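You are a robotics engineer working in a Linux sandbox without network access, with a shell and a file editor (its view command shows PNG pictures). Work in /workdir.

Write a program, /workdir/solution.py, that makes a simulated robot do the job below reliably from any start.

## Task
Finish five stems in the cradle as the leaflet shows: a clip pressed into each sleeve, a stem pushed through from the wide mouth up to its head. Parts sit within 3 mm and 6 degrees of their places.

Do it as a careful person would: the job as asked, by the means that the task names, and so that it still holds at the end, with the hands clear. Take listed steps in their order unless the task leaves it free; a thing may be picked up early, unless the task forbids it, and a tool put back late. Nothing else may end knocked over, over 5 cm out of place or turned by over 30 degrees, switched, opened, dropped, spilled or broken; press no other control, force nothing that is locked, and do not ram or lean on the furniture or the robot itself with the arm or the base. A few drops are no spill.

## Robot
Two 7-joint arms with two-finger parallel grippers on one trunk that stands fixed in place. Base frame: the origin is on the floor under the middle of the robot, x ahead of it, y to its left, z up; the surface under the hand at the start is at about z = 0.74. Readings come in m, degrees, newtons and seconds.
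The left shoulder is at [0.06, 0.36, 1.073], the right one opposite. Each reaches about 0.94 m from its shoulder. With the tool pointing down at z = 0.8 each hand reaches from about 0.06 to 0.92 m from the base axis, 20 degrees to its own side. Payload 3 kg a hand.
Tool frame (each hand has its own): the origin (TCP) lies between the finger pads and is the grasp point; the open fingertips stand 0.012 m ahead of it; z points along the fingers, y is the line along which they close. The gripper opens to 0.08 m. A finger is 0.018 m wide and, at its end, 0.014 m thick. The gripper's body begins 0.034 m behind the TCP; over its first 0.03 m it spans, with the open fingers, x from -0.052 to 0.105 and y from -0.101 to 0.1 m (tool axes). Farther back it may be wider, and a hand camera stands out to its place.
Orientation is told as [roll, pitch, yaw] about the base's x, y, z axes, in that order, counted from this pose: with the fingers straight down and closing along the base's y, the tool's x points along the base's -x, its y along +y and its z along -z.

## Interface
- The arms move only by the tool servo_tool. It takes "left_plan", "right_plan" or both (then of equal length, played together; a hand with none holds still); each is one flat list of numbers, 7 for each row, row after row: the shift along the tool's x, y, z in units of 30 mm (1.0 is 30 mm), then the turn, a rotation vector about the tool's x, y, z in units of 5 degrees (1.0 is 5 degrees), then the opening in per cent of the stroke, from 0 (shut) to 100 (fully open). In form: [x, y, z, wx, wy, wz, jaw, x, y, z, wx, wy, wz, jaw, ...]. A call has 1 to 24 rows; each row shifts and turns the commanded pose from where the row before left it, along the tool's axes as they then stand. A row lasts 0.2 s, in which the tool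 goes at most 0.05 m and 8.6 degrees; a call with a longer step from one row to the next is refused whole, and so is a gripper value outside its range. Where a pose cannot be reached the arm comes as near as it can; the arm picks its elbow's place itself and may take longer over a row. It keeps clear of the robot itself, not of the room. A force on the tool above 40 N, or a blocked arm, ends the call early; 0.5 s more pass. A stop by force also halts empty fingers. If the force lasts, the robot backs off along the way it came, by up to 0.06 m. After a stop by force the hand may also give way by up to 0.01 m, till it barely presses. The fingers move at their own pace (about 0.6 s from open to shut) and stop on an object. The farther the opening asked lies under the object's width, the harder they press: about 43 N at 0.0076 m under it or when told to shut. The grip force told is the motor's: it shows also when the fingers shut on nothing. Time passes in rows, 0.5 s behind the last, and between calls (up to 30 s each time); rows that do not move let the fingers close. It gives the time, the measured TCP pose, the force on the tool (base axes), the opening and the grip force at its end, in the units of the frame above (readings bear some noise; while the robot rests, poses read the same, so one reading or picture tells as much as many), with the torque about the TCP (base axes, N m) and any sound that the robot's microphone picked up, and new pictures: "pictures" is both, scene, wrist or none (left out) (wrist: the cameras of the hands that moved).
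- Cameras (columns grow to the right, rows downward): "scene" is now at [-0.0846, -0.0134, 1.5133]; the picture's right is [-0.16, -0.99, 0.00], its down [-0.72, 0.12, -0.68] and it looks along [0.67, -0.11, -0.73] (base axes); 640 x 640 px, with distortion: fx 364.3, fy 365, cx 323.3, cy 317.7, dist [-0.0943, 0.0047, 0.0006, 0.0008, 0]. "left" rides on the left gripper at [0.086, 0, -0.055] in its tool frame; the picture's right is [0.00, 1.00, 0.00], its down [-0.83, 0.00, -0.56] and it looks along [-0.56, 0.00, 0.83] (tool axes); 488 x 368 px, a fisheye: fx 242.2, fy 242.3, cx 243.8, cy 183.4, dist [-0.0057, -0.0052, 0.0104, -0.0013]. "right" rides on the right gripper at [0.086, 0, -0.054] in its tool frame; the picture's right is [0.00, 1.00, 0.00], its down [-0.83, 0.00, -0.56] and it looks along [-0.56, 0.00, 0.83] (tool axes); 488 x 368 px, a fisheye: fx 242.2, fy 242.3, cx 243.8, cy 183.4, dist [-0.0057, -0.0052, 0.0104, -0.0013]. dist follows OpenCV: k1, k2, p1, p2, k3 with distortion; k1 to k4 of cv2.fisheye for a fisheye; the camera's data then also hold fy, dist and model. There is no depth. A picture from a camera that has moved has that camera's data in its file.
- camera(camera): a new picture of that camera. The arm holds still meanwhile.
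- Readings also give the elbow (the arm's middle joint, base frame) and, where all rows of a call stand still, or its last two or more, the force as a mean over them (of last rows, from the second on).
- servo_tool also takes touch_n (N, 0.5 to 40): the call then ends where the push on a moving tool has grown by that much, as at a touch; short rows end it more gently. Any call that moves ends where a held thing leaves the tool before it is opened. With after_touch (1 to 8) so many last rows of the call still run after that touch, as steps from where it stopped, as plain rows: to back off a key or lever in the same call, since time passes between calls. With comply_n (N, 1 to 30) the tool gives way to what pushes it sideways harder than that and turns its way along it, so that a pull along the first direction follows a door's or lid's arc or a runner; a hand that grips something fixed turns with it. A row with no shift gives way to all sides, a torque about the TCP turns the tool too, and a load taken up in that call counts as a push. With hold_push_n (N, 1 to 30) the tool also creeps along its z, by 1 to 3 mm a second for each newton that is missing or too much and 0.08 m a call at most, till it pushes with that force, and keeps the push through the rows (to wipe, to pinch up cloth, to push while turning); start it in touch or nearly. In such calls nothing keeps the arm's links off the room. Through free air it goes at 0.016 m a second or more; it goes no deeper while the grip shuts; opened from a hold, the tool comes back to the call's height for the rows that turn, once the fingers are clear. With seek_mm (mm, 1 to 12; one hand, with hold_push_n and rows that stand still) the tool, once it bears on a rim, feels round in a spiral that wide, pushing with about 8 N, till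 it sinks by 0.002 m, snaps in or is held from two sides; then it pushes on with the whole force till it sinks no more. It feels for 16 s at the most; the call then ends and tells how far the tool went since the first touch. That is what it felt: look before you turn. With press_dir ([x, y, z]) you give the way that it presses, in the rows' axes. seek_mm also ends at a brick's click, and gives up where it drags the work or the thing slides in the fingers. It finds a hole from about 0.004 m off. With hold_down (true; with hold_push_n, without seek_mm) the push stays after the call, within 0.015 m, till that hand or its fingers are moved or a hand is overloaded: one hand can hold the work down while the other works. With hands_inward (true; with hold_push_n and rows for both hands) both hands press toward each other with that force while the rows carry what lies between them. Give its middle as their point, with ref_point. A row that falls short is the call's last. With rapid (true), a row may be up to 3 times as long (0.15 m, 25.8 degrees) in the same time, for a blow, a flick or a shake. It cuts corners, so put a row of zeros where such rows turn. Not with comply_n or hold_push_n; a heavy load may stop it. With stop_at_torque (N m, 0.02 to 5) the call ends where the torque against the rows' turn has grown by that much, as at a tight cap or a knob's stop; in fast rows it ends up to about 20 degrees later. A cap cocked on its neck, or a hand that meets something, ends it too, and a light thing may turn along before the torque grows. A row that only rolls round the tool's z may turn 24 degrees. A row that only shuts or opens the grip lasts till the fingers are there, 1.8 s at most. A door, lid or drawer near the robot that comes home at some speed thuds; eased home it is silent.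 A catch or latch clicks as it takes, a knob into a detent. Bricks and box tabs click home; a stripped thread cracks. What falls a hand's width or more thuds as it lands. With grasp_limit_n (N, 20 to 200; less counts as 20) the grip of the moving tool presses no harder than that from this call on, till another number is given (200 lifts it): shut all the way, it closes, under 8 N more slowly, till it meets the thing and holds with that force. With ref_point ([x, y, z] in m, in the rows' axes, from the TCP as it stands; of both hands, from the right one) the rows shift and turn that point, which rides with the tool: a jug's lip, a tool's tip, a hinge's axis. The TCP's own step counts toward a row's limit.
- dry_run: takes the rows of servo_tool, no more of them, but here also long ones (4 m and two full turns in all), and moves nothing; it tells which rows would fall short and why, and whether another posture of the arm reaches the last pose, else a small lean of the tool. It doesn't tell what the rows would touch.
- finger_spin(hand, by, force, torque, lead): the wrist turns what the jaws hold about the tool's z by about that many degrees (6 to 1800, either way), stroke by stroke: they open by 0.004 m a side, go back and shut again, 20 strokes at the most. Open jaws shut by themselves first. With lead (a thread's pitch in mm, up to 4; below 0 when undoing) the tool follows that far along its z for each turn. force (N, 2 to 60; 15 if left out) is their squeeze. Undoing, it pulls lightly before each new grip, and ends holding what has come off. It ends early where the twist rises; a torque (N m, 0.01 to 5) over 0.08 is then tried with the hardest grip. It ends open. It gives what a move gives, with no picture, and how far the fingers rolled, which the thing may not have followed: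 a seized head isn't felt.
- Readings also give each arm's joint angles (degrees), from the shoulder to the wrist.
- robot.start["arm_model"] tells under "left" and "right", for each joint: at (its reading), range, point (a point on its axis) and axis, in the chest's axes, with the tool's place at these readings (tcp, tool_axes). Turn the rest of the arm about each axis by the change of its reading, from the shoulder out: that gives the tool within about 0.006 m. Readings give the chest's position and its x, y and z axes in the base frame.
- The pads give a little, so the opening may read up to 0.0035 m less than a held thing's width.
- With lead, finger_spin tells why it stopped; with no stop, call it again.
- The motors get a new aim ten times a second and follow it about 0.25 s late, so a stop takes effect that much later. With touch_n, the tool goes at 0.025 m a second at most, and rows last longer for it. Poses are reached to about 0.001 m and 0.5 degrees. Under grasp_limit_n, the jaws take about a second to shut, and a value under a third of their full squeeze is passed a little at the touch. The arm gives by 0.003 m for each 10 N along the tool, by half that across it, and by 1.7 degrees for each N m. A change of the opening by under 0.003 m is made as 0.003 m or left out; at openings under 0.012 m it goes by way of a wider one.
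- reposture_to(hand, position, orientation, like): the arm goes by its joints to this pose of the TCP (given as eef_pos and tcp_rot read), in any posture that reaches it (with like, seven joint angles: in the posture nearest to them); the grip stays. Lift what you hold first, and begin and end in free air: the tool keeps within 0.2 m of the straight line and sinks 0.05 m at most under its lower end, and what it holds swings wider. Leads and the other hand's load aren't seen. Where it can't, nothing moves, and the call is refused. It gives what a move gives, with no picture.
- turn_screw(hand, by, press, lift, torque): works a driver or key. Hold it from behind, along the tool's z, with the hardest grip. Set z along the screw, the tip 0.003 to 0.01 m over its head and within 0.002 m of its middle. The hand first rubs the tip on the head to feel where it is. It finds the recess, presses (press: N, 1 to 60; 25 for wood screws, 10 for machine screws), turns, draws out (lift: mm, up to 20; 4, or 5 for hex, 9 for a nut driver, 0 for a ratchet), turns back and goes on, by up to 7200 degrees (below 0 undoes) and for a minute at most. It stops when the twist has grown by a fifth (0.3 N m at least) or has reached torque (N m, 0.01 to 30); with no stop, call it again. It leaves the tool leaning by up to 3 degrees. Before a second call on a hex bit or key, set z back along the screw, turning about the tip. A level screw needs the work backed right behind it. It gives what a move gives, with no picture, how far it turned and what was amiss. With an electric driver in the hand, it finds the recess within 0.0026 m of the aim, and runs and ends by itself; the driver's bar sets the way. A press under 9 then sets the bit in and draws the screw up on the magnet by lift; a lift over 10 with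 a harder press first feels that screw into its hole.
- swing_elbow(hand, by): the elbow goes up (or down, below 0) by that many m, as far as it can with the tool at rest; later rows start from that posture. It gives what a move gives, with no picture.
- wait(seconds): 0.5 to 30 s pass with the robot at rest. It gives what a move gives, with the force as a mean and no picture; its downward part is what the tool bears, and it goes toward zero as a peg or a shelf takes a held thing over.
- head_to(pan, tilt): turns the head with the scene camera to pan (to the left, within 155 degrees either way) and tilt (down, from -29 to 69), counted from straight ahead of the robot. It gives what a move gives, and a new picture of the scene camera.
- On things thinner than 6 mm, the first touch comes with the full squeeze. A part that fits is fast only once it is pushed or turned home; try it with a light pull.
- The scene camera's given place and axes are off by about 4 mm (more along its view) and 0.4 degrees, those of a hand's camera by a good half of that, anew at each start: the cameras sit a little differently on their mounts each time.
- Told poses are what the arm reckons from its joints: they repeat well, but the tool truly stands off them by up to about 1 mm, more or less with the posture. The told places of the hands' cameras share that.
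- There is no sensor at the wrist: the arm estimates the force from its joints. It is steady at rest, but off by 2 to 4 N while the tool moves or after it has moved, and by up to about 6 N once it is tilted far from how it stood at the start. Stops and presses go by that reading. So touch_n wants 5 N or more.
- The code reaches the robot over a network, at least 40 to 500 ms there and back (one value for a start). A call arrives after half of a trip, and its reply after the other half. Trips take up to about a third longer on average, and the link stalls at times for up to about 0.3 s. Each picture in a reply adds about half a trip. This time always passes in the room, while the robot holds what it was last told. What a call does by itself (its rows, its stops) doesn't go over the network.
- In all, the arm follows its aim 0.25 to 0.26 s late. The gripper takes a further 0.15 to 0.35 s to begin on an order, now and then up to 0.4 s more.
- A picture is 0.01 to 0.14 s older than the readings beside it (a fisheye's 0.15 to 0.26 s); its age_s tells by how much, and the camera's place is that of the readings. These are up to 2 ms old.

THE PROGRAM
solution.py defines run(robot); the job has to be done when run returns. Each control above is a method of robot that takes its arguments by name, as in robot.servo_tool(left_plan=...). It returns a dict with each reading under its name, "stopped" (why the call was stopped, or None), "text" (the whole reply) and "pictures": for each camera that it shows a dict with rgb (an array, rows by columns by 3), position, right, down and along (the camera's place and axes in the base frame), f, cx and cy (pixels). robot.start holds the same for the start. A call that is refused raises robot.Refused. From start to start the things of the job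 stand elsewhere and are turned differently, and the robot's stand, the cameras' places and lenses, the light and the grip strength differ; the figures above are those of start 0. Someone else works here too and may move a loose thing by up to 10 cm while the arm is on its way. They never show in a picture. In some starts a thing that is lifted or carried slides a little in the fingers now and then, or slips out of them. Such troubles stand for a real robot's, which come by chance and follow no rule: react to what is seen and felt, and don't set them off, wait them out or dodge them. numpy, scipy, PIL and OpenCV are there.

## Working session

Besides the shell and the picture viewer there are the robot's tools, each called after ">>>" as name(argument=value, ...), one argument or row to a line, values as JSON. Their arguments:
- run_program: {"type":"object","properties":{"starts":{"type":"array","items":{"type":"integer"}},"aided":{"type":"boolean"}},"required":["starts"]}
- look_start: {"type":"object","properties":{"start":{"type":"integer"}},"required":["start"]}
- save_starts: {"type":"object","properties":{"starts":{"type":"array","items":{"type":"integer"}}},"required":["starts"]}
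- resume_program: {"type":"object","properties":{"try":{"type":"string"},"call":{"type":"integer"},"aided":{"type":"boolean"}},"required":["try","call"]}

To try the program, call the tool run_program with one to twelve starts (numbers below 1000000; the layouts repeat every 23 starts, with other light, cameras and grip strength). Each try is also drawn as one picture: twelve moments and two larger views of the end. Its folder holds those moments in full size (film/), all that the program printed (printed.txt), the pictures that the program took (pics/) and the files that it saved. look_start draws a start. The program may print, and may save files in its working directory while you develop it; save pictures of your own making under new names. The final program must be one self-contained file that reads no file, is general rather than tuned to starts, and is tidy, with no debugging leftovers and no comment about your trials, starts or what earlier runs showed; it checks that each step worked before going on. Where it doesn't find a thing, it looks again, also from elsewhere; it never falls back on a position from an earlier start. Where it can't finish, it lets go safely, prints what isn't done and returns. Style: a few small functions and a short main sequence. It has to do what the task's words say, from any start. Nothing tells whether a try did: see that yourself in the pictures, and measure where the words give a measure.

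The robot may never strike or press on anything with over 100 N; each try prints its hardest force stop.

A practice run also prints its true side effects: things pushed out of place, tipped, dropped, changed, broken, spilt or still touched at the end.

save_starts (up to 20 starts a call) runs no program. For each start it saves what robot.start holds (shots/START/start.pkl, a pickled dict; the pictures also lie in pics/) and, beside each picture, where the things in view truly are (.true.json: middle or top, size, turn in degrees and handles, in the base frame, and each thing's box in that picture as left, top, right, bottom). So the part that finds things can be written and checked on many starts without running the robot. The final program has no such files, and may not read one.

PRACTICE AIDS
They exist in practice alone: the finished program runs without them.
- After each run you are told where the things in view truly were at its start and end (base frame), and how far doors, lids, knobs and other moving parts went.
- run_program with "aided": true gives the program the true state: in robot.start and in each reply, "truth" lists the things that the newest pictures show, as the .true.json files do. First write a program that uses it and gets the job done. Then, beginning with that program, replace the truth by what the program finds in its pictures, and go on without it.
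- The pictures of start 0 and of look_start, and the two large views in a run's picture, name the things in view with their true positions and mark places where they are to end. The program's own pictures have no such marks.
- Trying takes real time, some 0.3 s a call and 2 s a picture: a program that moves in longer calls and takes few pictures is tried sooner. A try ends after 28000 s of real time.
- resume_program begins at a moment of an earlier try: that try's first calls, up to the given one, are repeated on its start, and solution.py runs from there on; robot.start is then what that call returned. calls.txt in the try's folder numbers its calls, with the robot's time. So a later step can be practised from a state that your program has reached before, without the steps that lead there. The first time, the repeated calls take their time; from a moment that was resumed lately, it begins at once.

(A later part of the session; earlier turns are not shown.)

```bash
cd /workdir; cat src/d_arms.py src/e_plan.py
```

```text
# ---------------------------------------------------------------- the arms

class Hand:
    """One arm. Rows are relative, so the commanded pose (aim, angles) is kept here."""

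    def __init__(self, robot, name):
        self.robot, self.name = robot, name
        self.side = 1 if name == 'left' else -1
        self.shoulder = 1000 * np.add(robot.start['chest position'], robot.start['arm_model'][name]['point'][0])
        self.snaps = 0
        self.read(robot.start)
        self.sync()
        self.jaw = self.gap
        place, axes = camera_pose(robot.start['pictures'][name])
        self.camera_place, self.camera_axes = self.axes.T @ (place - self.p), axes @ self.axes

    def read(self, reply):
        self.p = np.array(reply[self.name + '_eef_pos']) * 1000
        self.axes = turn('xyz', reply[self.name + '_tcp_rot']) @ FINGERS_DOWN
        self.gap = reply[self.name + '_finger_gap'] * 1000
        self.swivel, self.twist = reply[self.name + '_joint angles'][2::4]
        self.snaps += reply['text'].count('snap')

    def sync(self):
        self.aim, self.angles = self.p, angles_of(self.axes, bearing(self.p - self.shoulder) + self.side * self.twist)

    def reach(self, p, angles):
        """How a pose strains the arm (infinitely, if it is too far or the wrist cannot turn so), and the yaw as the wrist counts it."""
        along = attitude(angles)[..., 2]
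        to_wrist = p - 207 * along - self.shoulder
        span = np.hypot((to_wrist * along).sum(axis=-1), np.linalg.norm(np.cross(to_wrist, along), axis=-1) - 88)
        twist = wrap(self.side * (bearing(to_wrist) - np.asarray(angles)[..., 0]) - 45) + 45
        possible = (span > 330) & (span < 714.5) & (np.abs(twist - 45) < 140)
        return np.where(possible, (np.maximum(span - 706, 0) / 6) ** 2, np.inf), bearing(to_wrist) - self.side * twist

    def rows(self, way, step, swing):
        """Servo rows through a list of (place, angles), from the commanded pose on."""
        rows, p, angles = [], self.aim, self.angles
        for goal, goal_angles in way:
            count = int(np.ceil(max(np.linalg.norm(goal - p) / step, np.linalg.norm(goal_angles - angles) / swing, 1)))
            for next_p, next_angles in zip(np.linspace(p, goal, count + 1)[1:], np.linspace(angles, goal_angles, count + 1)[1:]):
                axes = attitude(angles)
                spin = Rotation.from_matrix(axes.T @ attitude(next_angles)).as_rotvec(degrees=True)
                rows.append(np.r_[axes.T @ (next_p - p) / 30, spin / 5, np.clip(self.jaw / 0.8, 0, 100)])
                p, angles = next_p, next_angles
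        return rows

    def follow(self, way, jaw=None, step=45, swing=8, rest=0, **options):
        """Moves through the poses; False if the move was stopped."""
        self.jaw = self.jaw if jaw is None else jaw
        rows = self.rows(way + way[-1:] * rest, step, swing)
        for first in range(0, len(rows), 24):
            reply = self.robot.servo_tool(**{self.name + '_plan': np.ravel(rows[first:first + 24]).tolist()}, **options)
            self.read(reply)
            if reply['stopped'] or 'out of reach' in reply['text']:
                self.sync()
                return False
        self.aim, self.angles = way[-1]
        return True

    def go(self, p, angles=None, **options):
        return self.follow([(p, self.angles if angles is None else angles)], **options)

    def rise(self, by, **options):
        return self.go(self.aim + by * UP, **options)

    def grip(self, jaw, **options):
        return self.go(self.aim, jaw=jaw, **options)

    def settle(self, p, within):
        """Moves to p nearby, and corrects the aim till the hand is measured to stand there."""
        if np.linalg.norm(p - self.p) > 2:
            self.go(p, rest=1)
        for _ in range(4):
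            if (np.abs(p - self.p) < within).all() or not self.go(self.aim + 0.7 * (p - self.p), rest=1):
                break

    def lower(self, p):
        """Lowers the hand to p; False if it touched something on the way."""
        self.settle(np.r_[p[:2], self.p[2]], 0.9)
        for height, within in ((p[2] + 9, 1.5), (p[2], 0.4)):
            if not any(self.p[2] < height + 1 or self.rise(height - self.p[2], touch_n=6) for _ in range(2)):
                return self.p[2] < p[2] + 2
            self.settle(np.r_[p[:2], min(height, self.p[2] + 2)], [0.7, 0.7, within])
        return True

    def press(self):
        """Presses down with a growing force till something snaps, and eases off again."""
        start, aim, snaps = self.p, self.aim, self.snaps
        down = 0.15 * heading(bearing(self.shoulder - start)) - UP
        for depth in (5, 3, 3, 3, 3):
            if self.snaps == snaps:
                self.go(self.aim + depth * down + (start - self.p) * [0.6, 0.6, 0], step=1.7)
        self.go(aim, step=5, rest=1)
        return self.snaps > snaps

    def wound_up(self):
        return abs(self.swivel) > 55 and not self.holds()

    def unwind(self):
        """Brings the elbow back on top; the hand has to be in free air."""
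        like = [-self.side * bearing(self.p - self.shoulder), 0, 0, 120, 0, 60, self.twist]
        orientation = Rotation.from_matrix(self.axes @ FINGERS_DOWN).as_euler('xyz', degrees=True)
        with contextlib.suppress(self.robot.Refused):
            self.read(self.robot.reposture_to(hand=self.name, position=list(self.p / 1000), orientation=list(orientation), like=like))
        self.sync()

    def let_go(self):
        self.grip(min(self.gap + 13, 80))
        self.rise(20, step=10)

    def holds(self):
        return self.jaw == 0 and self.gap > 3

    def look(self):
        self.go(self.aim, rest=1)
        return View(self.robot.camera(camera=self.name)['pictures'][self.name], self, self.p)


# ---------------------------------------------------------------- planning

def hand_model():
    """Points on the underside of the shut hand, and how far each moves with the opening."""
    across = np.linspace(-1, 1, 15)
    fingers = np.vstack([grid(xs, across * outer, [z]) for xs, outer, z in (
        ((-8.7, 0, 8.7), 14, 12), ((-8.7, 8.7), 14, 4), ((-8.7, 8.7), 15, -6), ((-8.7, 8.7), 28, -20))])
    body = np.vstack([grid((-21, 0, 21), np.linspace(-100, 100, 23), [-33.5]), grid((-32, 32), across * 100, [-70]),
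                      grid((-52, -36), (-16, 0, 16), (-39, -77)), grid((74, 90, 107), (-20, -7, 7, 20), (-46, -79)),
                      grid((-50, 50), (-30, 0, 30), (-105, -200))])
    spread = np.r_[np.resize(across / 2, len(fingers)), np.zeros(len(body))]
    return np.vstack([fingers, body]), np.outer(spread, [0, 1, 0])


HAND_POINTS, HAND_SPREAD = hand_model()


def hand_points(p, angles, opening):
    return p[..., None, :] + (HAND_POINTS + np.multiply.outer(opening, HAND_SPREAD)) @ np.swapaxes(attitude(angles), -1, -2)


def grasp_table(middle, angles, opening, cost, lies=0, square=False, depth=None):
    """Hand poses in a part's frame, with `middle` at a depth between the pads, or else at their lowest edge.

    `lies` is the hand's yaw to the part once the jaws have turned it; a square grasp holds it by its ends.
    """
    if depth is None:
        between = np.array([0, 0, 12]) + np.outer(np.sign(angles[:, 1]), [-8.7, 0, 0])
        middle = middle + np.outer(np.abs(np.sin(np.radians(angles[:, 2]))) * (opening / 2 + 14), UP)
    else:
        between = np.outer(depth, [0, 0, 1])
    table = np.recarray(len(angles), [('tcp', float, 3), ('angles', float, 3), ('opening', float), ('cost', float),
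                                      ('lies', float), ('square', bool)])
    table.tcp = middle - np.einsum('nij,nj->ni', attitude(angles), between)
    table.angles, table.opening, table.cost, table.lies, table.square = angles, opening, cost, lies, square
    return table


def patch_shift(lean, depth):
    """A leaning pad touches a part in a triangle: how far behind that its lowest corner is."""
    return np.sign(lean) * np.minimum(0.67 * depth / np.tan(np.radians(2 * np.abs(lean) + 1e-6)), 2 + depth / 2.2)


def sleeve_grasps():
    """By the ends, or across the barrel; an askew sleeve turns between the jaws."""
    leans = (0, 15, 25, 35, 45, -15)
    yaw, lean, x, z = grid((90, -90), leans, (0, -3, 3), (-3, 1.5)).T
    middle = heading(yaw) * patch_shift(lean, 8 - z)[:, None] + np.c_[x, 0 * x, z]
    ends = grasp_table(middle, np.c_[yaw, lean, 0 * yaw], 80.0, abs(lean - 27) / 20 + abs(x) / 2 + (z + 3) / 3,
                       yaw, (lean > 20) & (x == 0))
    lies, askew, lean, x = grid((0, 180), range(-45, 46, 15), leans, (-21, 26)).T
    middle = heading(lies + askew) * patch_shift(lean, 7)[:, None] + np.c_[x, 0 * x, 0 * x - 4.5]
    sides = grasp_table(middle, np.c_[lies + askew, lean, 0 * lean], 28 + 0.7 * abs(askew),
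                        2 + abs(askew) / 15 + abs(lean - 20) / 20, lies)
    return np.concatenate([ends, sides]).view(np.recarray)


def clip_grasps(kind):
    """Besides the square grasps: askew ones, ones by an edge, and ones in which a finger sweeps the clip along."""
    length, width, height = 2 * SHAPES[kind][0].max(axis=0)
    yaw, lean, roll, aside, sweep = grid(np.arange(-180, 180, 7.5), (0, 10, 20, 25, 30, 35, 45, -15), (0, -4, 4),
                                         range(-2, 3), (0, -3, 3, -16, 16, -28, 28)).T
    lies = np.round(yaw / 90) * 90
    square = (abs(yaw) == 90) & (lean >= 20) & (roll == 0) & (aside == 0) & (sweep == 0)
    opening = abs(heading(yaw)) @ [width, length, 0] + 7 + 2 * np.maximum(abs(sweep) - 1, 0)
    depth = height - np.where(square, 2.9, 1.0)
    patch = (depth - abs(roll) * (opening + 28) / 115) / np.sin(np.radians(2 * abs(lean) + 1)) * 2
    overhang = np.maximum(np.where(abs(lies) == 90, width, length) - patch, 0)
    cost = (((yaw - lies) / 20) ** 2 + abs(yaw - lies) * overhang / 20 + abs(sweep) / 8 + abs(aside) / 2 + abs(roll) / 2
            + abs(lean - 22) / 30)
    shift = patch_shift(lean, depth) + aside * np.where(lean == 0, 4.2, 2)
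    middle = heading(yaw) * shift[:, None] + heading(yaw + 90) * sweep[:, None] + np.outer(height / 2 - depth, UP)
    return grasp_table(middle, np.c_[yaw, lean, roll], opening, cost, lies, square)[(roll == 0) | (abs(sweep) < 4)]


def presses():
    """Poses of the shut hand in which its lowest point is at the origin."""
    yaw, lean, roll, along = grid(range(-180, 180, 15), (0, 10, 20, 30, 40, 50, -15), range(-16, 17, 8), (-1, 0, 1)).T
    middle = heading(yaw + 90) * (14 * np.sign(roll) + 10 * along)[:, None]
    cost = abs(roll) / 6 + abs(along) + abs(lean) / 20
    return grasp_table(middle, np.c_[yaw, lean, roll], 0.0, cost)[(roll == 0) | (along == 0)]


def tip_grasps(kind, lean, shift):
    """A clip that is taken by its ends at one lean and let go at the other falls on its next face."""
    yaw = np.array([90.0] if 'side' in kind else [90.0, -90.0])
    middle = heading(yaw) * shift + (0.6 + SHAPES[kind][0][:, 2].min()) * UP
    return grasp_table(middle, np.c_[yaw, 0 * yaw + lean, 0 * yaw], 19.0, 0, yaw)


def head_grasps(rolled):
    """Grasps of a stem's head. Rolled towards the robot, the arm reaches farther."""
    lean, roll, depth = grid((-26, -20, -14, -7, 0), range(0, -19, -2), (6.5, 8, 9.5)).T
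    cost = abs(roll) / 8 + abs(lean + 17) / 20 + abs(depth - 7) / 3
    return grasp_table(np.array([1.5, 0, 0]), np.c_[0 * lean, lean, roll * rolled], 17.0, cost, depth=depth)


def carrying_grasps():
    """Upright grasps of a stem, by choice of its head."""
    along, yaw, depth = grid((6, 45, 65, 85, 105, 125, 145), (0, 180), (9.5, 11)).T
    cost = (along > 6) * (2.5 + abs(along - 85) / 30) + yaw / 90 + (depth - 9.5)
    return grasp_table(np.outer(along, [1, 0, 0]), np.c_[yaw, 0 * yaw, 0 * yaw], np.where(along > 6, 12.0, 18.0), cost, depth=depth)


def combs():
    """Poses of the open hand astride a stem's shaft, just behind the tip's hinge."""
    yaw, lean = grid((0, 180), range(-20, 41, 10)).T
    return grasp_table(np.array([180, 0, 0]), np.c_[yaw, lean, 0 * yaw], 26.0, abs(lean) / 20, depth=5 + 0 * yaw)


def pushes():
    """Poses of the shut hand in which a fingertip's corner stands behind a stem's head, beside the cord."""
    yaw, lean = grid((90, 100, 110), (25, 35, 40, 45, 50)).T
    table = grasp_table(np.array([0, 1.5, 0]), np.c_[yaw, lean, 0 * yaw], 0.0, abs(lean - 40) / 15 + (yaw - 90) / 20, depth=12 + 0 * yaw)
    table.tcp -= attitude(table.angles) @ [8.7, -14, 0]
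    return table


def nudges():
    """Poses of the half open hand in which the lowest corner of a pad is at the origin and faces along x."""
    yaw, lean, roll = grid((90, -90), (25, 35), range(-20, 21, 5)).T
    table = grasp_table(3 * heading(yaw), np.c_[yaw, lean, roll], 26.0, abs(roll) / 5, depth=12 + 0 * yaw)
    table.tcp += attitude(table.angles) @ [8.7, 0, 0] - attitude(table.angles)[..., 1] * 13 * np.sign(yaw)[:, None]
    return table


GRASPS = {kind: clip_grasps(kind) if 'clip' in kind else sleeve_grasps() for kind in SHAPES if kind[:4] in ('clip', 'slee')}
PRESSES, PUSHES, COMBS, NUDGES = presses(), pushes(), combs(), nudges()
STEM_CARRIES, STEM_GRASPS, STEM_HOLDS = carrying_grasps(), head_grasps(False), head_grasps(True)


def pose_on(part, grasp):
    return part.at(grasp.tcp), grasp.angles + [part.yaw, 0, 0]


@dataclass(eq=False)
class Move:
    """A way to bring a part to a goal: the hand, its grasp, and its poses at both ends."""
    cost: float
    hand: Hand
    grasp: np.record
    part: Thing
    goal: Thing
    start: tuple
    end: tuple

    def carried(self, point):
        """Where a point on the part's x axis is now, if the part has not slid since the jaws centred it."""
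        in_tool = (self.part.at(point) - self.start[0]) @ attitude(self.start[1]) * [1, 0, 1]
        return self.hand.p + self.hand.axes @ in_tool


def cost_of(move):
    return move.cost


class Room:
    """The free space above the table. After failures, doubt makes the choice among grasps vary."""

    def __init__(self, heights, doubt=0):
        self.doubt = doubt
        margins = (1, 2, 4, 7, 12)
        grown = [maximum_filter(heights, 2 * margin + 1) for margin in margins]
        self.maps = [tops + (margin - 1) / 2 * (tops > TABLE + 20) for tops, margin in zip(grown, margins)]

    def leeway(self, points):
        """How many of the five ever wider margins round each set of points are free."""
        cells = cell_of(points)
        return sum((heights[cells] < points[..., 2]).all(axis=-1) for heights in self.maps)

    def cost(self, hand, p, angles, opening):
        """What the hand risks in each of the poses: infinite if it is blocked or out of reach."""
        cost = hand.reach(p, angles)[0]
        near = np.flatnonzero(cost < np.inf)
        for some in np.array_split(near, len(near) // 1000 + 1) * (len(near) > 0):
            leeway = self.leeway(hand_points(p[some], angles[some], np.broadcast_to(opening, len(p))[some]))
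            cost[some] += np.array([np.inf, 6, 3, 1.2, 0.4, 0])[leeway]
        return cost

    def cheapest(self, hands, part, *stages):
        """The best move of a part. Each stage is a table of grasps and the place where the hand takes them up."""
        moves = []
        for hand in hands:
            cost = stages[0][0].cost + self.doubt * np.random.random(len(stages[0][0]))
            for grasps, place in stages:
                left = np.isfinite(cost)
                if left.any():
                    cost[left] += self.cost(hand, *pose_on(place, grasps[left]), grasps.opening[left])
            best = cost.argmin()
            start, end = [pose_on(place, grasps[best]) for grasps, place in (stages[0], stages[-1])]
            moves.append(Move(cost[best], hand, stages[0][0][best], part, stages[-1][1], start, end))
        return min(moves, key=cost_of)

    def straight(self, hands, part, goals):
        """The best move that finishes with a part: to a goal, the first ones rather, or else over on its next face."""
        if part.kind not in ('sleeve', 'clip'):
            move = self.cheapest(hands, part, (tip_grasps(part.kind, -22, -7), part), (tip_grasps(part.kind, 47, 6), part))
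            return replace(move, goal=replace(part, kind='clip on its side', yaw=move.end[1][0] - 90))
        square, shut = [GRASPS[part.kind][GRASPS[part.kind].square] for _ in range(2)]
        shut.opening = 0
        moves = [self.cheapest(hands, part, (square, part), (shut, replace(goal, p=goal.p + 5 * UP))) for goal in goals]
        moves = [replace(move, goal=goal, end=pose_on(goal, move.grasp)) for move, goal in zip(moves, goals)]
        return min(moves, key=lambda move: move.cost + goals.index(move.goal))

    def aside(self, hands, part, goals, spots):
        """The best move to a free spot from which the part can go straight on."""
        pick = self.cheapest(hands[:1], part, (GRASPS[part.kind], part))
        moves = []
        for spot, yaw in itertools.product(spots if pick.cost < np.inf else [], range(0, 360, 30)):
            p, angles = pose_on(Thing(part.kind, spot, yaw + pick.grasp.lies - pick.grasp.angles[0]), pick.grasp)
            risk = self.cost(pick.hand, p[None], angles[None], pick.grasp.opening)[0]
            if risk < 2:
                goal = Thing(part.kind, spot, yaw)
                onward = min(self.straight(hands, goal, goals).cost, 6)
                moves.append(replace(pick, cost=pick.cost + risk + onward, goal=goal, end=(p, angles)))
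        return min(moves, key=cost_of, default=replace(pick, cost=np.inf))

    def drag(self, hands, part):
        """The best way to slide a clip under a fingertip to where it can be gripped."""
        top, plain = SHAPES[part.kind][0][:, 2].max() * UP, GRASPS[part.kind][GRASPS[part.kind].cost < 1.5]
        moves = []
        for length, way in grid((20, 35, 50, 75, 100), range(0, 360, 15)):
            path = part.p + np.outer(np.linspace(0, length, 13), heading(way))
            floor = self.maps[1][cell_of(path)]
            goal = replace(part, p=np.r_[path[-1, :2], floor[-1]] + top)
            if floor[2:].max() < part.p[2]:
                onward = self.cheapest(hands, goal, (plain, goal)).cost + length / 30 + (part.p[2] - goal.p[2]) / 4
                if onward < min([9] + [move.cost for move in moves]):
                    move = self.cheapest(hands, part, *[(PRESSES, replace(part, p=p + top)) for p in path[::4]])
                    moves.append(replace(move, cost=move.cost / 2 + onward, goal=goal))
        return moves
```

```bash
cd /workdir; cat src/f_job.py src/g_steps.py src/i_main.py
```

```text
# ---------------------------------------------------------------- moving about

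CRUISE = TABLE + 62


class Unfinished(Exception):
    """A step of the job cannot be done."""


class Mishap(Exception):
    """A part was lost on the way, or would not go in."""


class Rig:
    """Both hands and the bench that they work on."""

    def __init__(self, robot):
        self.left, self.right = self.hands = [Hand(robot, 'left'), Hand(robot, 'right')]
        self.bench = Bench()

    def other(self, hand):
        return self.left if hand is self.right else self.right

    def room(self, hand):
        """The free space for a hand. The other one is in its way only while it holds something."""
        heights, other = self.bench.heights(), self.other(hand)
        if other.holds():
            paint(heights, np.vstack(hand_points(other.p + grid((-50, 50), (-50, 50), [0]), other.angles, 40)))
        return Room(heights)

    def glide(self, hand, p, angles, **options):
        """Takes the hand up, over everything on the table and clear of the leaflet, to a pose at or above p."""
        room, way = self.room(hand), []
        if np.linalg.norm(hand.aim - hand.p) > 2.5:
            hand.sync()
        angles = np.r_[hand.reach(p, angles)[1], angles[1:]]
        count = int(max(np.linalg.norm(p - hand.aim) / 38, np.linalg.norm(angles - hand.angles) / 7.8)) + 2
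        for index, pose in enumerate(np.linspace(np.r_[hand.aim, hand.angles], np.r_[p, angles], count)):
            q, turned = pose[:3], pose[3:]
            q[2] += max(CRUISE - hand_points(q, turned, hand.jaw)[:, 2].min(), 0)
            inward = q + np.outer(np.arange(0, 200, 4) * (0 < index < count - 1), heading(bearing(hand.shoulder - q)))
            way.append((inward[np.argmax(room.cost(hand, inward, np.tile(turned, (50, 1)), 80) < 1.1)], turned))
        return hand.follow(way[:1] + way, rest=1, **options)

    def park(self, hand):
        p = np.array([480.0, 540 * hand.side, 1020])
        if apart(hand.aim, p) > 50:
            twist = np.clip(hand.side * (bearing(p - hand.shoulder) - hand.angles[0]), -80, 170)
            self.glide(hand, p, np.array([bearing(p - hand.shoulder) - hand.side * twist, 0, 0]))
        if hand.wound_up() and apart(hand.p, p) < 50:
            hand.unwind()

    def travel(self, hand, p, angles, **options):
        if not self.other(hand).holds():
            self.park(self.other(hand))
        if hand.wound_up():
            self.park(hand)
        return self.glide(hand, p, angles, **options)

    def carry(self, hand, p, angles):
        if not self.travel(hand, p, angles) or not hand.holds():
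            raise Mishap

    def look_at(self, p, offsets, hands=None):
        """A picture of p, with the camera at one of the offsets from it: by choice, as far off as the first."""
        yaw, lean, index = grid(range(-180, 180, 15), range(0, 51, 10), range(len(offsets))).T
        angles, offsets = np.c_[yaw, lean, 0 * yaw], offsets[index.astype(int)]
        axes, distance = attitude(angles), np.linalg.norm(offsets, axis=1)
        askew = np.degrees(np.arccos(np.clip((axes @ [0.31, 0, -0.95] * offsets).sum(axis=1) / distance, -1, 1)))
        options = []
        for hand in hands or self.hands:
            poses = p + offsets - axes @ hand.camera_place
            cost = (abs(distance - distance[0]) / 15 + np.where(askew < 24, askew / 25, np.inf)
                    + abs(hand.reach(poses, angles)[1] - hand.angles[0]) / 120 + apart(hand.aim, p) / 300)
            cost[askew < 24] += 2 * self.room(hand).cost(hand, poses[askew < 24], angles[askew < 24], 80)
            options.append((cost.min(), hand, poses[cost.argmin()], angles[cost.argmin()]))
        for cost, hand, pose, angles in sorted(options, key=lambda option: option[0]):
            if cost < np.inf and self.travel(hand, pose, angles, jaw=80):
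                if pose[2] < hand.aim[2]:
                    hand.go(pose, touch_n=8)
                return hand.look()
        return None

    def look_down(self, p, heights, hands=None):
        return self.look_at(p, np.outer(heights, UP), hands)

    def sweep(self, shift, height):
        """Pictures of the whole work area."""
        stops = [(self.right, 625, -270), (self.right, 830, -270), (self.right, 830, -70), (self.right, 625, -70),
                 (self.left, 625, 390), (self.left, 830, 390), (self.left, 830, 170), (self.left, 625, 170)]
        views = [self.look_down(np.array([x, y, TABLE]) + shift, [height, height + 40], [hand]) for hand, x, y in stops]
        return [view for view in views if view]

    def note_all(self, views):
        self.bench.note([thing for view in views
                         for thing in self.bench.dark_parts(view) + self.bench.stems(view) + find_bar(view)])

    def survey(self):
        """Calibrates the hand cameras, and finds the cradle and the parts."""
        views = self.sweep(np.zeros(3), 230)
        for hand in self.hands:
            hand.camera_place += np.median([camera_offset(view)[0] for view in views if view.hand is hand], axis=0)
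        views = [View(view.picture, view.hand, view.tcp) for view in views]
        cradle = spot_cradle(views) or spot_cradle(views + self.sweep(np.array([-40, 90, 0]), 280))
        if not cradle:
            raise Unfinished('the cradle was not found')
        view = self.look_down(cradle.at([0, np.mean(STRIP), 0]), [190, 230])
        self.bench.note([stem for view in views for stem in find_stems(view)])
        self.bench.furnish(fit_cradle(view, cradle), views)
        self.note_all(views + [view])


# ---------------------------------------------------------------- sleeves and clips

def inspect(rig, part, hands=None):
    """Looks closely at a part, twice if it is not as expected. Gives it as it lies (None if it is gone) and the hand that saw it."""
    bench, kind = rig.bench, part.kind.split()[0]
    for attempt in range(4):
        aside = np.random.uniform(-7, 7, 3) * min(bench.doubt(part) + attempt, 2)
        view = rig.look_down(part.p + aside, [80, 95, 110, 130, 160, 200] if kind == 'clip' else [160, 190, 230], hands)
        bench.things = [thing for thing in bench.things if thing is not part]
        near = [seen for seen in (bench.dark_parts(view) if view else []) if seen.kind == kind and apart(seen.p, part.p) < 45]
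        if not near:
            break
        expected, seen = part, min(near, key=lambda seen: apart(seen.p, part.p) - 30 * seen.score)
        part = read_clip(view, seen) if kind == 'clip' else seen
        if part.score < 0.3:
            break
        bench.note([part])
        if apart(part.p, expected.p) < 12 and part.kind in (kind, expected.kind):
            return part, view.hand
    rig.note_all(filter(None, [rig.look_down(part.p, [230, 270])]))
    return None, None


def plan(rig, part, goals, hands):
    """The next move for a part: straight on if that is safe enough, else to a better place."""
    heights, doubt = rig.bench.heights(part), rig.bench.doubt(part)
    if on_block(part):
        heights[heights == POSTS] -= 8
    room = Room(heights, doubt)
    move = room.straight(hands, part, goals)
    if move.cost < 4:
        return move
    spots = rig.bench.free_spots(part)[:60:6]
    moves = [room.aside(sorted(rig.hands, key=lambda other: other is not hand), part, goals, spots) for hand in hands]
    move = min(moves + [replace(move, cost=move.cost + 2)], key=cost_of)
    if part.kind != 'sleeve' and move.cost > 8 - 3 * doubt:
        return min([replace(move, cost=move.cost + 3 * doubt)] + room.drag(hands, part), key=cost_of)
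    return move


def take(rig, move):
    """Grips the part and lifts it; True if the jaws hold it."""
    hand, (p, angles) = move.hand, move.start
    if not rig.travel(hand, p, angles, jaw=move.grasp.opening) or not hand.lower(p):
        return False
    hand.grip(0, grasp_limit_n=30)
    move.start = hand.p, angles_of(hand.axes, angles[0])
    move.end[0][2] += hand.p[2] - p[2]
    hand.rise(25, step=10)
    if hand.holds():
        rig.bench.things.remove(move.part)
    return hand.holds()


def drag(rig, move):
    """Slides the part under the shut fingers' tip."""
    hand, (p, angles) = move.hand, move.start
    if rig.travel(hand, p, angles, jaw=0) and hand.lower(p):
        hand.rise(-3, step=1.5)
        hand.go(hand.aim + move.end[0] - p, step=4, rest=1)
        rig.bench.things.remove(move.part)
        rig.bench.note([move.goal])
    hand.rise(20, step=10)


def set_down(rig, move):
    rig.carry(move.hand, *move.end)
    move.hand.lower(move.end[0])
    move.hand.let_go()
    rig.bench.note([move.goal])


def size_up(rig, part, goals):
    """The next move for a part, as the hand that is to make it sees the part; None if it is gone or cannot be moved."""
    part, seer = inspect(rig, part)
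    move = part and plan(rig, part, goals, rig.hands)
    if part and move.hand is not seer and move.cost < np.inf:
        part, seer = inspect(rig, part, [move.hand])
        move = part and plan(rig, part, goals, [seer])
    return move if part and move.cost < np.inf else None


def fetch(rig, kind, goals):
    """Gets a part into a hand that can set it in one of the goals, moving it about first if need be."""
    bench, move = rig.bench, None
    for search in range(5):
        for _ in range(9):
            if not bench.loose(kind):
                break
            part = move.goal if move and move.goal in bench.things else max(bench.loose(kind), key=bench.promise)
            move = size_up(rig, part, goals)
            if move and move.grasp.opening == 0:
                bench.setbacks.append(move.part.p)
                drag(rig, move)
            elif not move or not take(rig, move):
                bench.setbacks.append(move.part.p if move else part.p)
            elif move.goal in goals:
                return move
            else:
                set_down(rig, move)
        rig.note_all(rig.sweep(np.array([45, 100, 0]) * (-1) ** search, 190))
    raise Unfinished(f'no {kind} could be taken')


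def in_hand(view, move):
    """The held part as the picture shows it; the jaws have centred it, so it can only be off to their side."""
    held = replace(move.goal, p=move.goal.p + view.tcp - move.end[0])
    return view.fit(held, [0, 5, 0])


def seat_sleeve(rig, stations):
    """Sets a sleeve in one of these stations. Till it is seen to lie between the lips, the jaws centre it anew."""
    seats = [station.seat for station in stations]
    move = fetch(rig, 'sleeve', seats)
    hand, station = move.hand, stations[seats.index(move.goal)]
    rig.carry(hand, *move.end)
    view = hand.look()
    p = hand.p + rig.bench.seat_in(view, station).p - in_hand(view, move).p
    for play in (1.2, 1.4, 2):
        if hand.lower(p) and not hand.holds():
            hand.grip(0)
        hand.let_go()
        station.sleeve = rig.bench.sleeve_in(hand.look(), station, play)
        if station.sleeve:
            return
        hand.grip(80)
    raise Mishap


def press_clip(rig, stations):
    """Presses a clip into the sleeve of one of these stations, till it is heard to snap in."""
    pockets = [pocket_of(station.sleeve) for station in stations]
    move = fetch(rig, 'clip', pockets)
    hand, (p, angles), station = move.hand, move.end, stations[pockets.index(move.goal)]
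    rig.carry(hand, p + heading(angles[0]) * (22 - 29 * np.tan(np.radians(53 - angles[1]))), angles)
    view = hand.look()
    pocket, held = pocket_of(view.fit(station.sleeve, [3, 3, 2])), in_hand(view, move)
    for target in pocket.at([(0, 0, 0), (0, -1, 0), (0, 1, 0), (1.3, 0, 0), (-1.3, 0, 0)]):
        hand.settle(view.tcp + target - held.p + 3 * UP, 0.45)
        hand.rise(-3, step=1.5)
        station.clip = hand.press()
        if station.clip:
            return hand.let_go()
        hand.rise(3)
    raise Mishap


def lay_down(rig, hand):
    """Lays the sleeve or clip that a hand holds on a free spot of the table."""
    spots = rig.bench.free_spots(Thing('sleeve' if hand.gap > 13 else 'clip', hand.p, 0)) + 16 * UP
    costs = rig.room(hand).cost(hand, spots, np.tile(hand.angles, (len(spots), 1)), 80)
    spot = spots[np.argmin(costs + np.arange(len(spots)) / 50)]
    if rig.travel(hand, spot, hand.angles):
        hand.lower(spot - 12 * UP)
    hand.let_go()


def check_sleeves(rig):
    """Looks over the cradle. A sleeve that a second, closer look does not show to lie properly counts as loose again."""
    bench = rig.bench
    overview = rig.look_down(bench.stations[2].seat.p, [160, 190, 230])
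    for station in bench.stations:
        if station.sleeve and not station.stem:
            seen = overview and bench.sleeve_in(overview, station, 2.4)
            if not seen and (close := rig.look_down(station.seat.p, [130, 160, 200])):
                station.sleeve = bench.sleeve_in(close, station, 2.4)
                rig.note_all([close])
    rig.note_all(filter(None, [overview]))


def recover(rig):
    """Lays down what a hand still holds, and looks round for what was laid down, lost or pushed aside."""
    hand = min(rig.hands, key=lambda hand: hand.p[2])
    if hand.holds():
        lay_down(rig, hand)
    rig.note_all(filter(None, [rig.look_down(np.r_[hand.p[:2], TABLE], [190, 230, 270])]))
    check_sleeves(rig)


# ---------------------------------------------------------------- the job

STEPS = {'sleeve': seat_sleeve, 'clip': press_clip, 'stem': insert_stem}


def missing(bench):
    """For each kind of part that is not yet in everywhere, in the leaflet's order: the stations that lack it."""
    lacking = {kind: [station for station in bench.stations if not getattr(station, kind)] for kind in STEPS}
    return {kind: stations for kind, stations in lacking.items() if stations}


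def assemble(rig):
    mishaps = 0
    while todo := missing(rig.bench):
        kind = next(iter(todo))
        try:
            STEPS[kind](rig, todo[kind])
            if kind == 'clip' and kind not in missing(rig.bench):
                check_sleeves(rig)
        except Mishap:
            mishaps += 1
            if mishaps > 15:
                raise Unfinished(f'the {kind} step keeps going wrong')
            recover(rig)


def run(robot):
    rig = Rig(robot)
    try:
        rig.survey()
        assemble(rig)
    except Unfinished as trouble:
        undone = ', '.join(f'{len(stations)} {kind}(s)' for kind, stations in missing(rig.bench).items())
        print(f'Not finished: {trouble}. Not in place: {undone or "all parts"}.')
    for hand in sorted(rig.hands, key=lambda hand: hand.p[2]):
        if hand.holds():
            lay_down(rig, hand)
        rig.park(hand)
```

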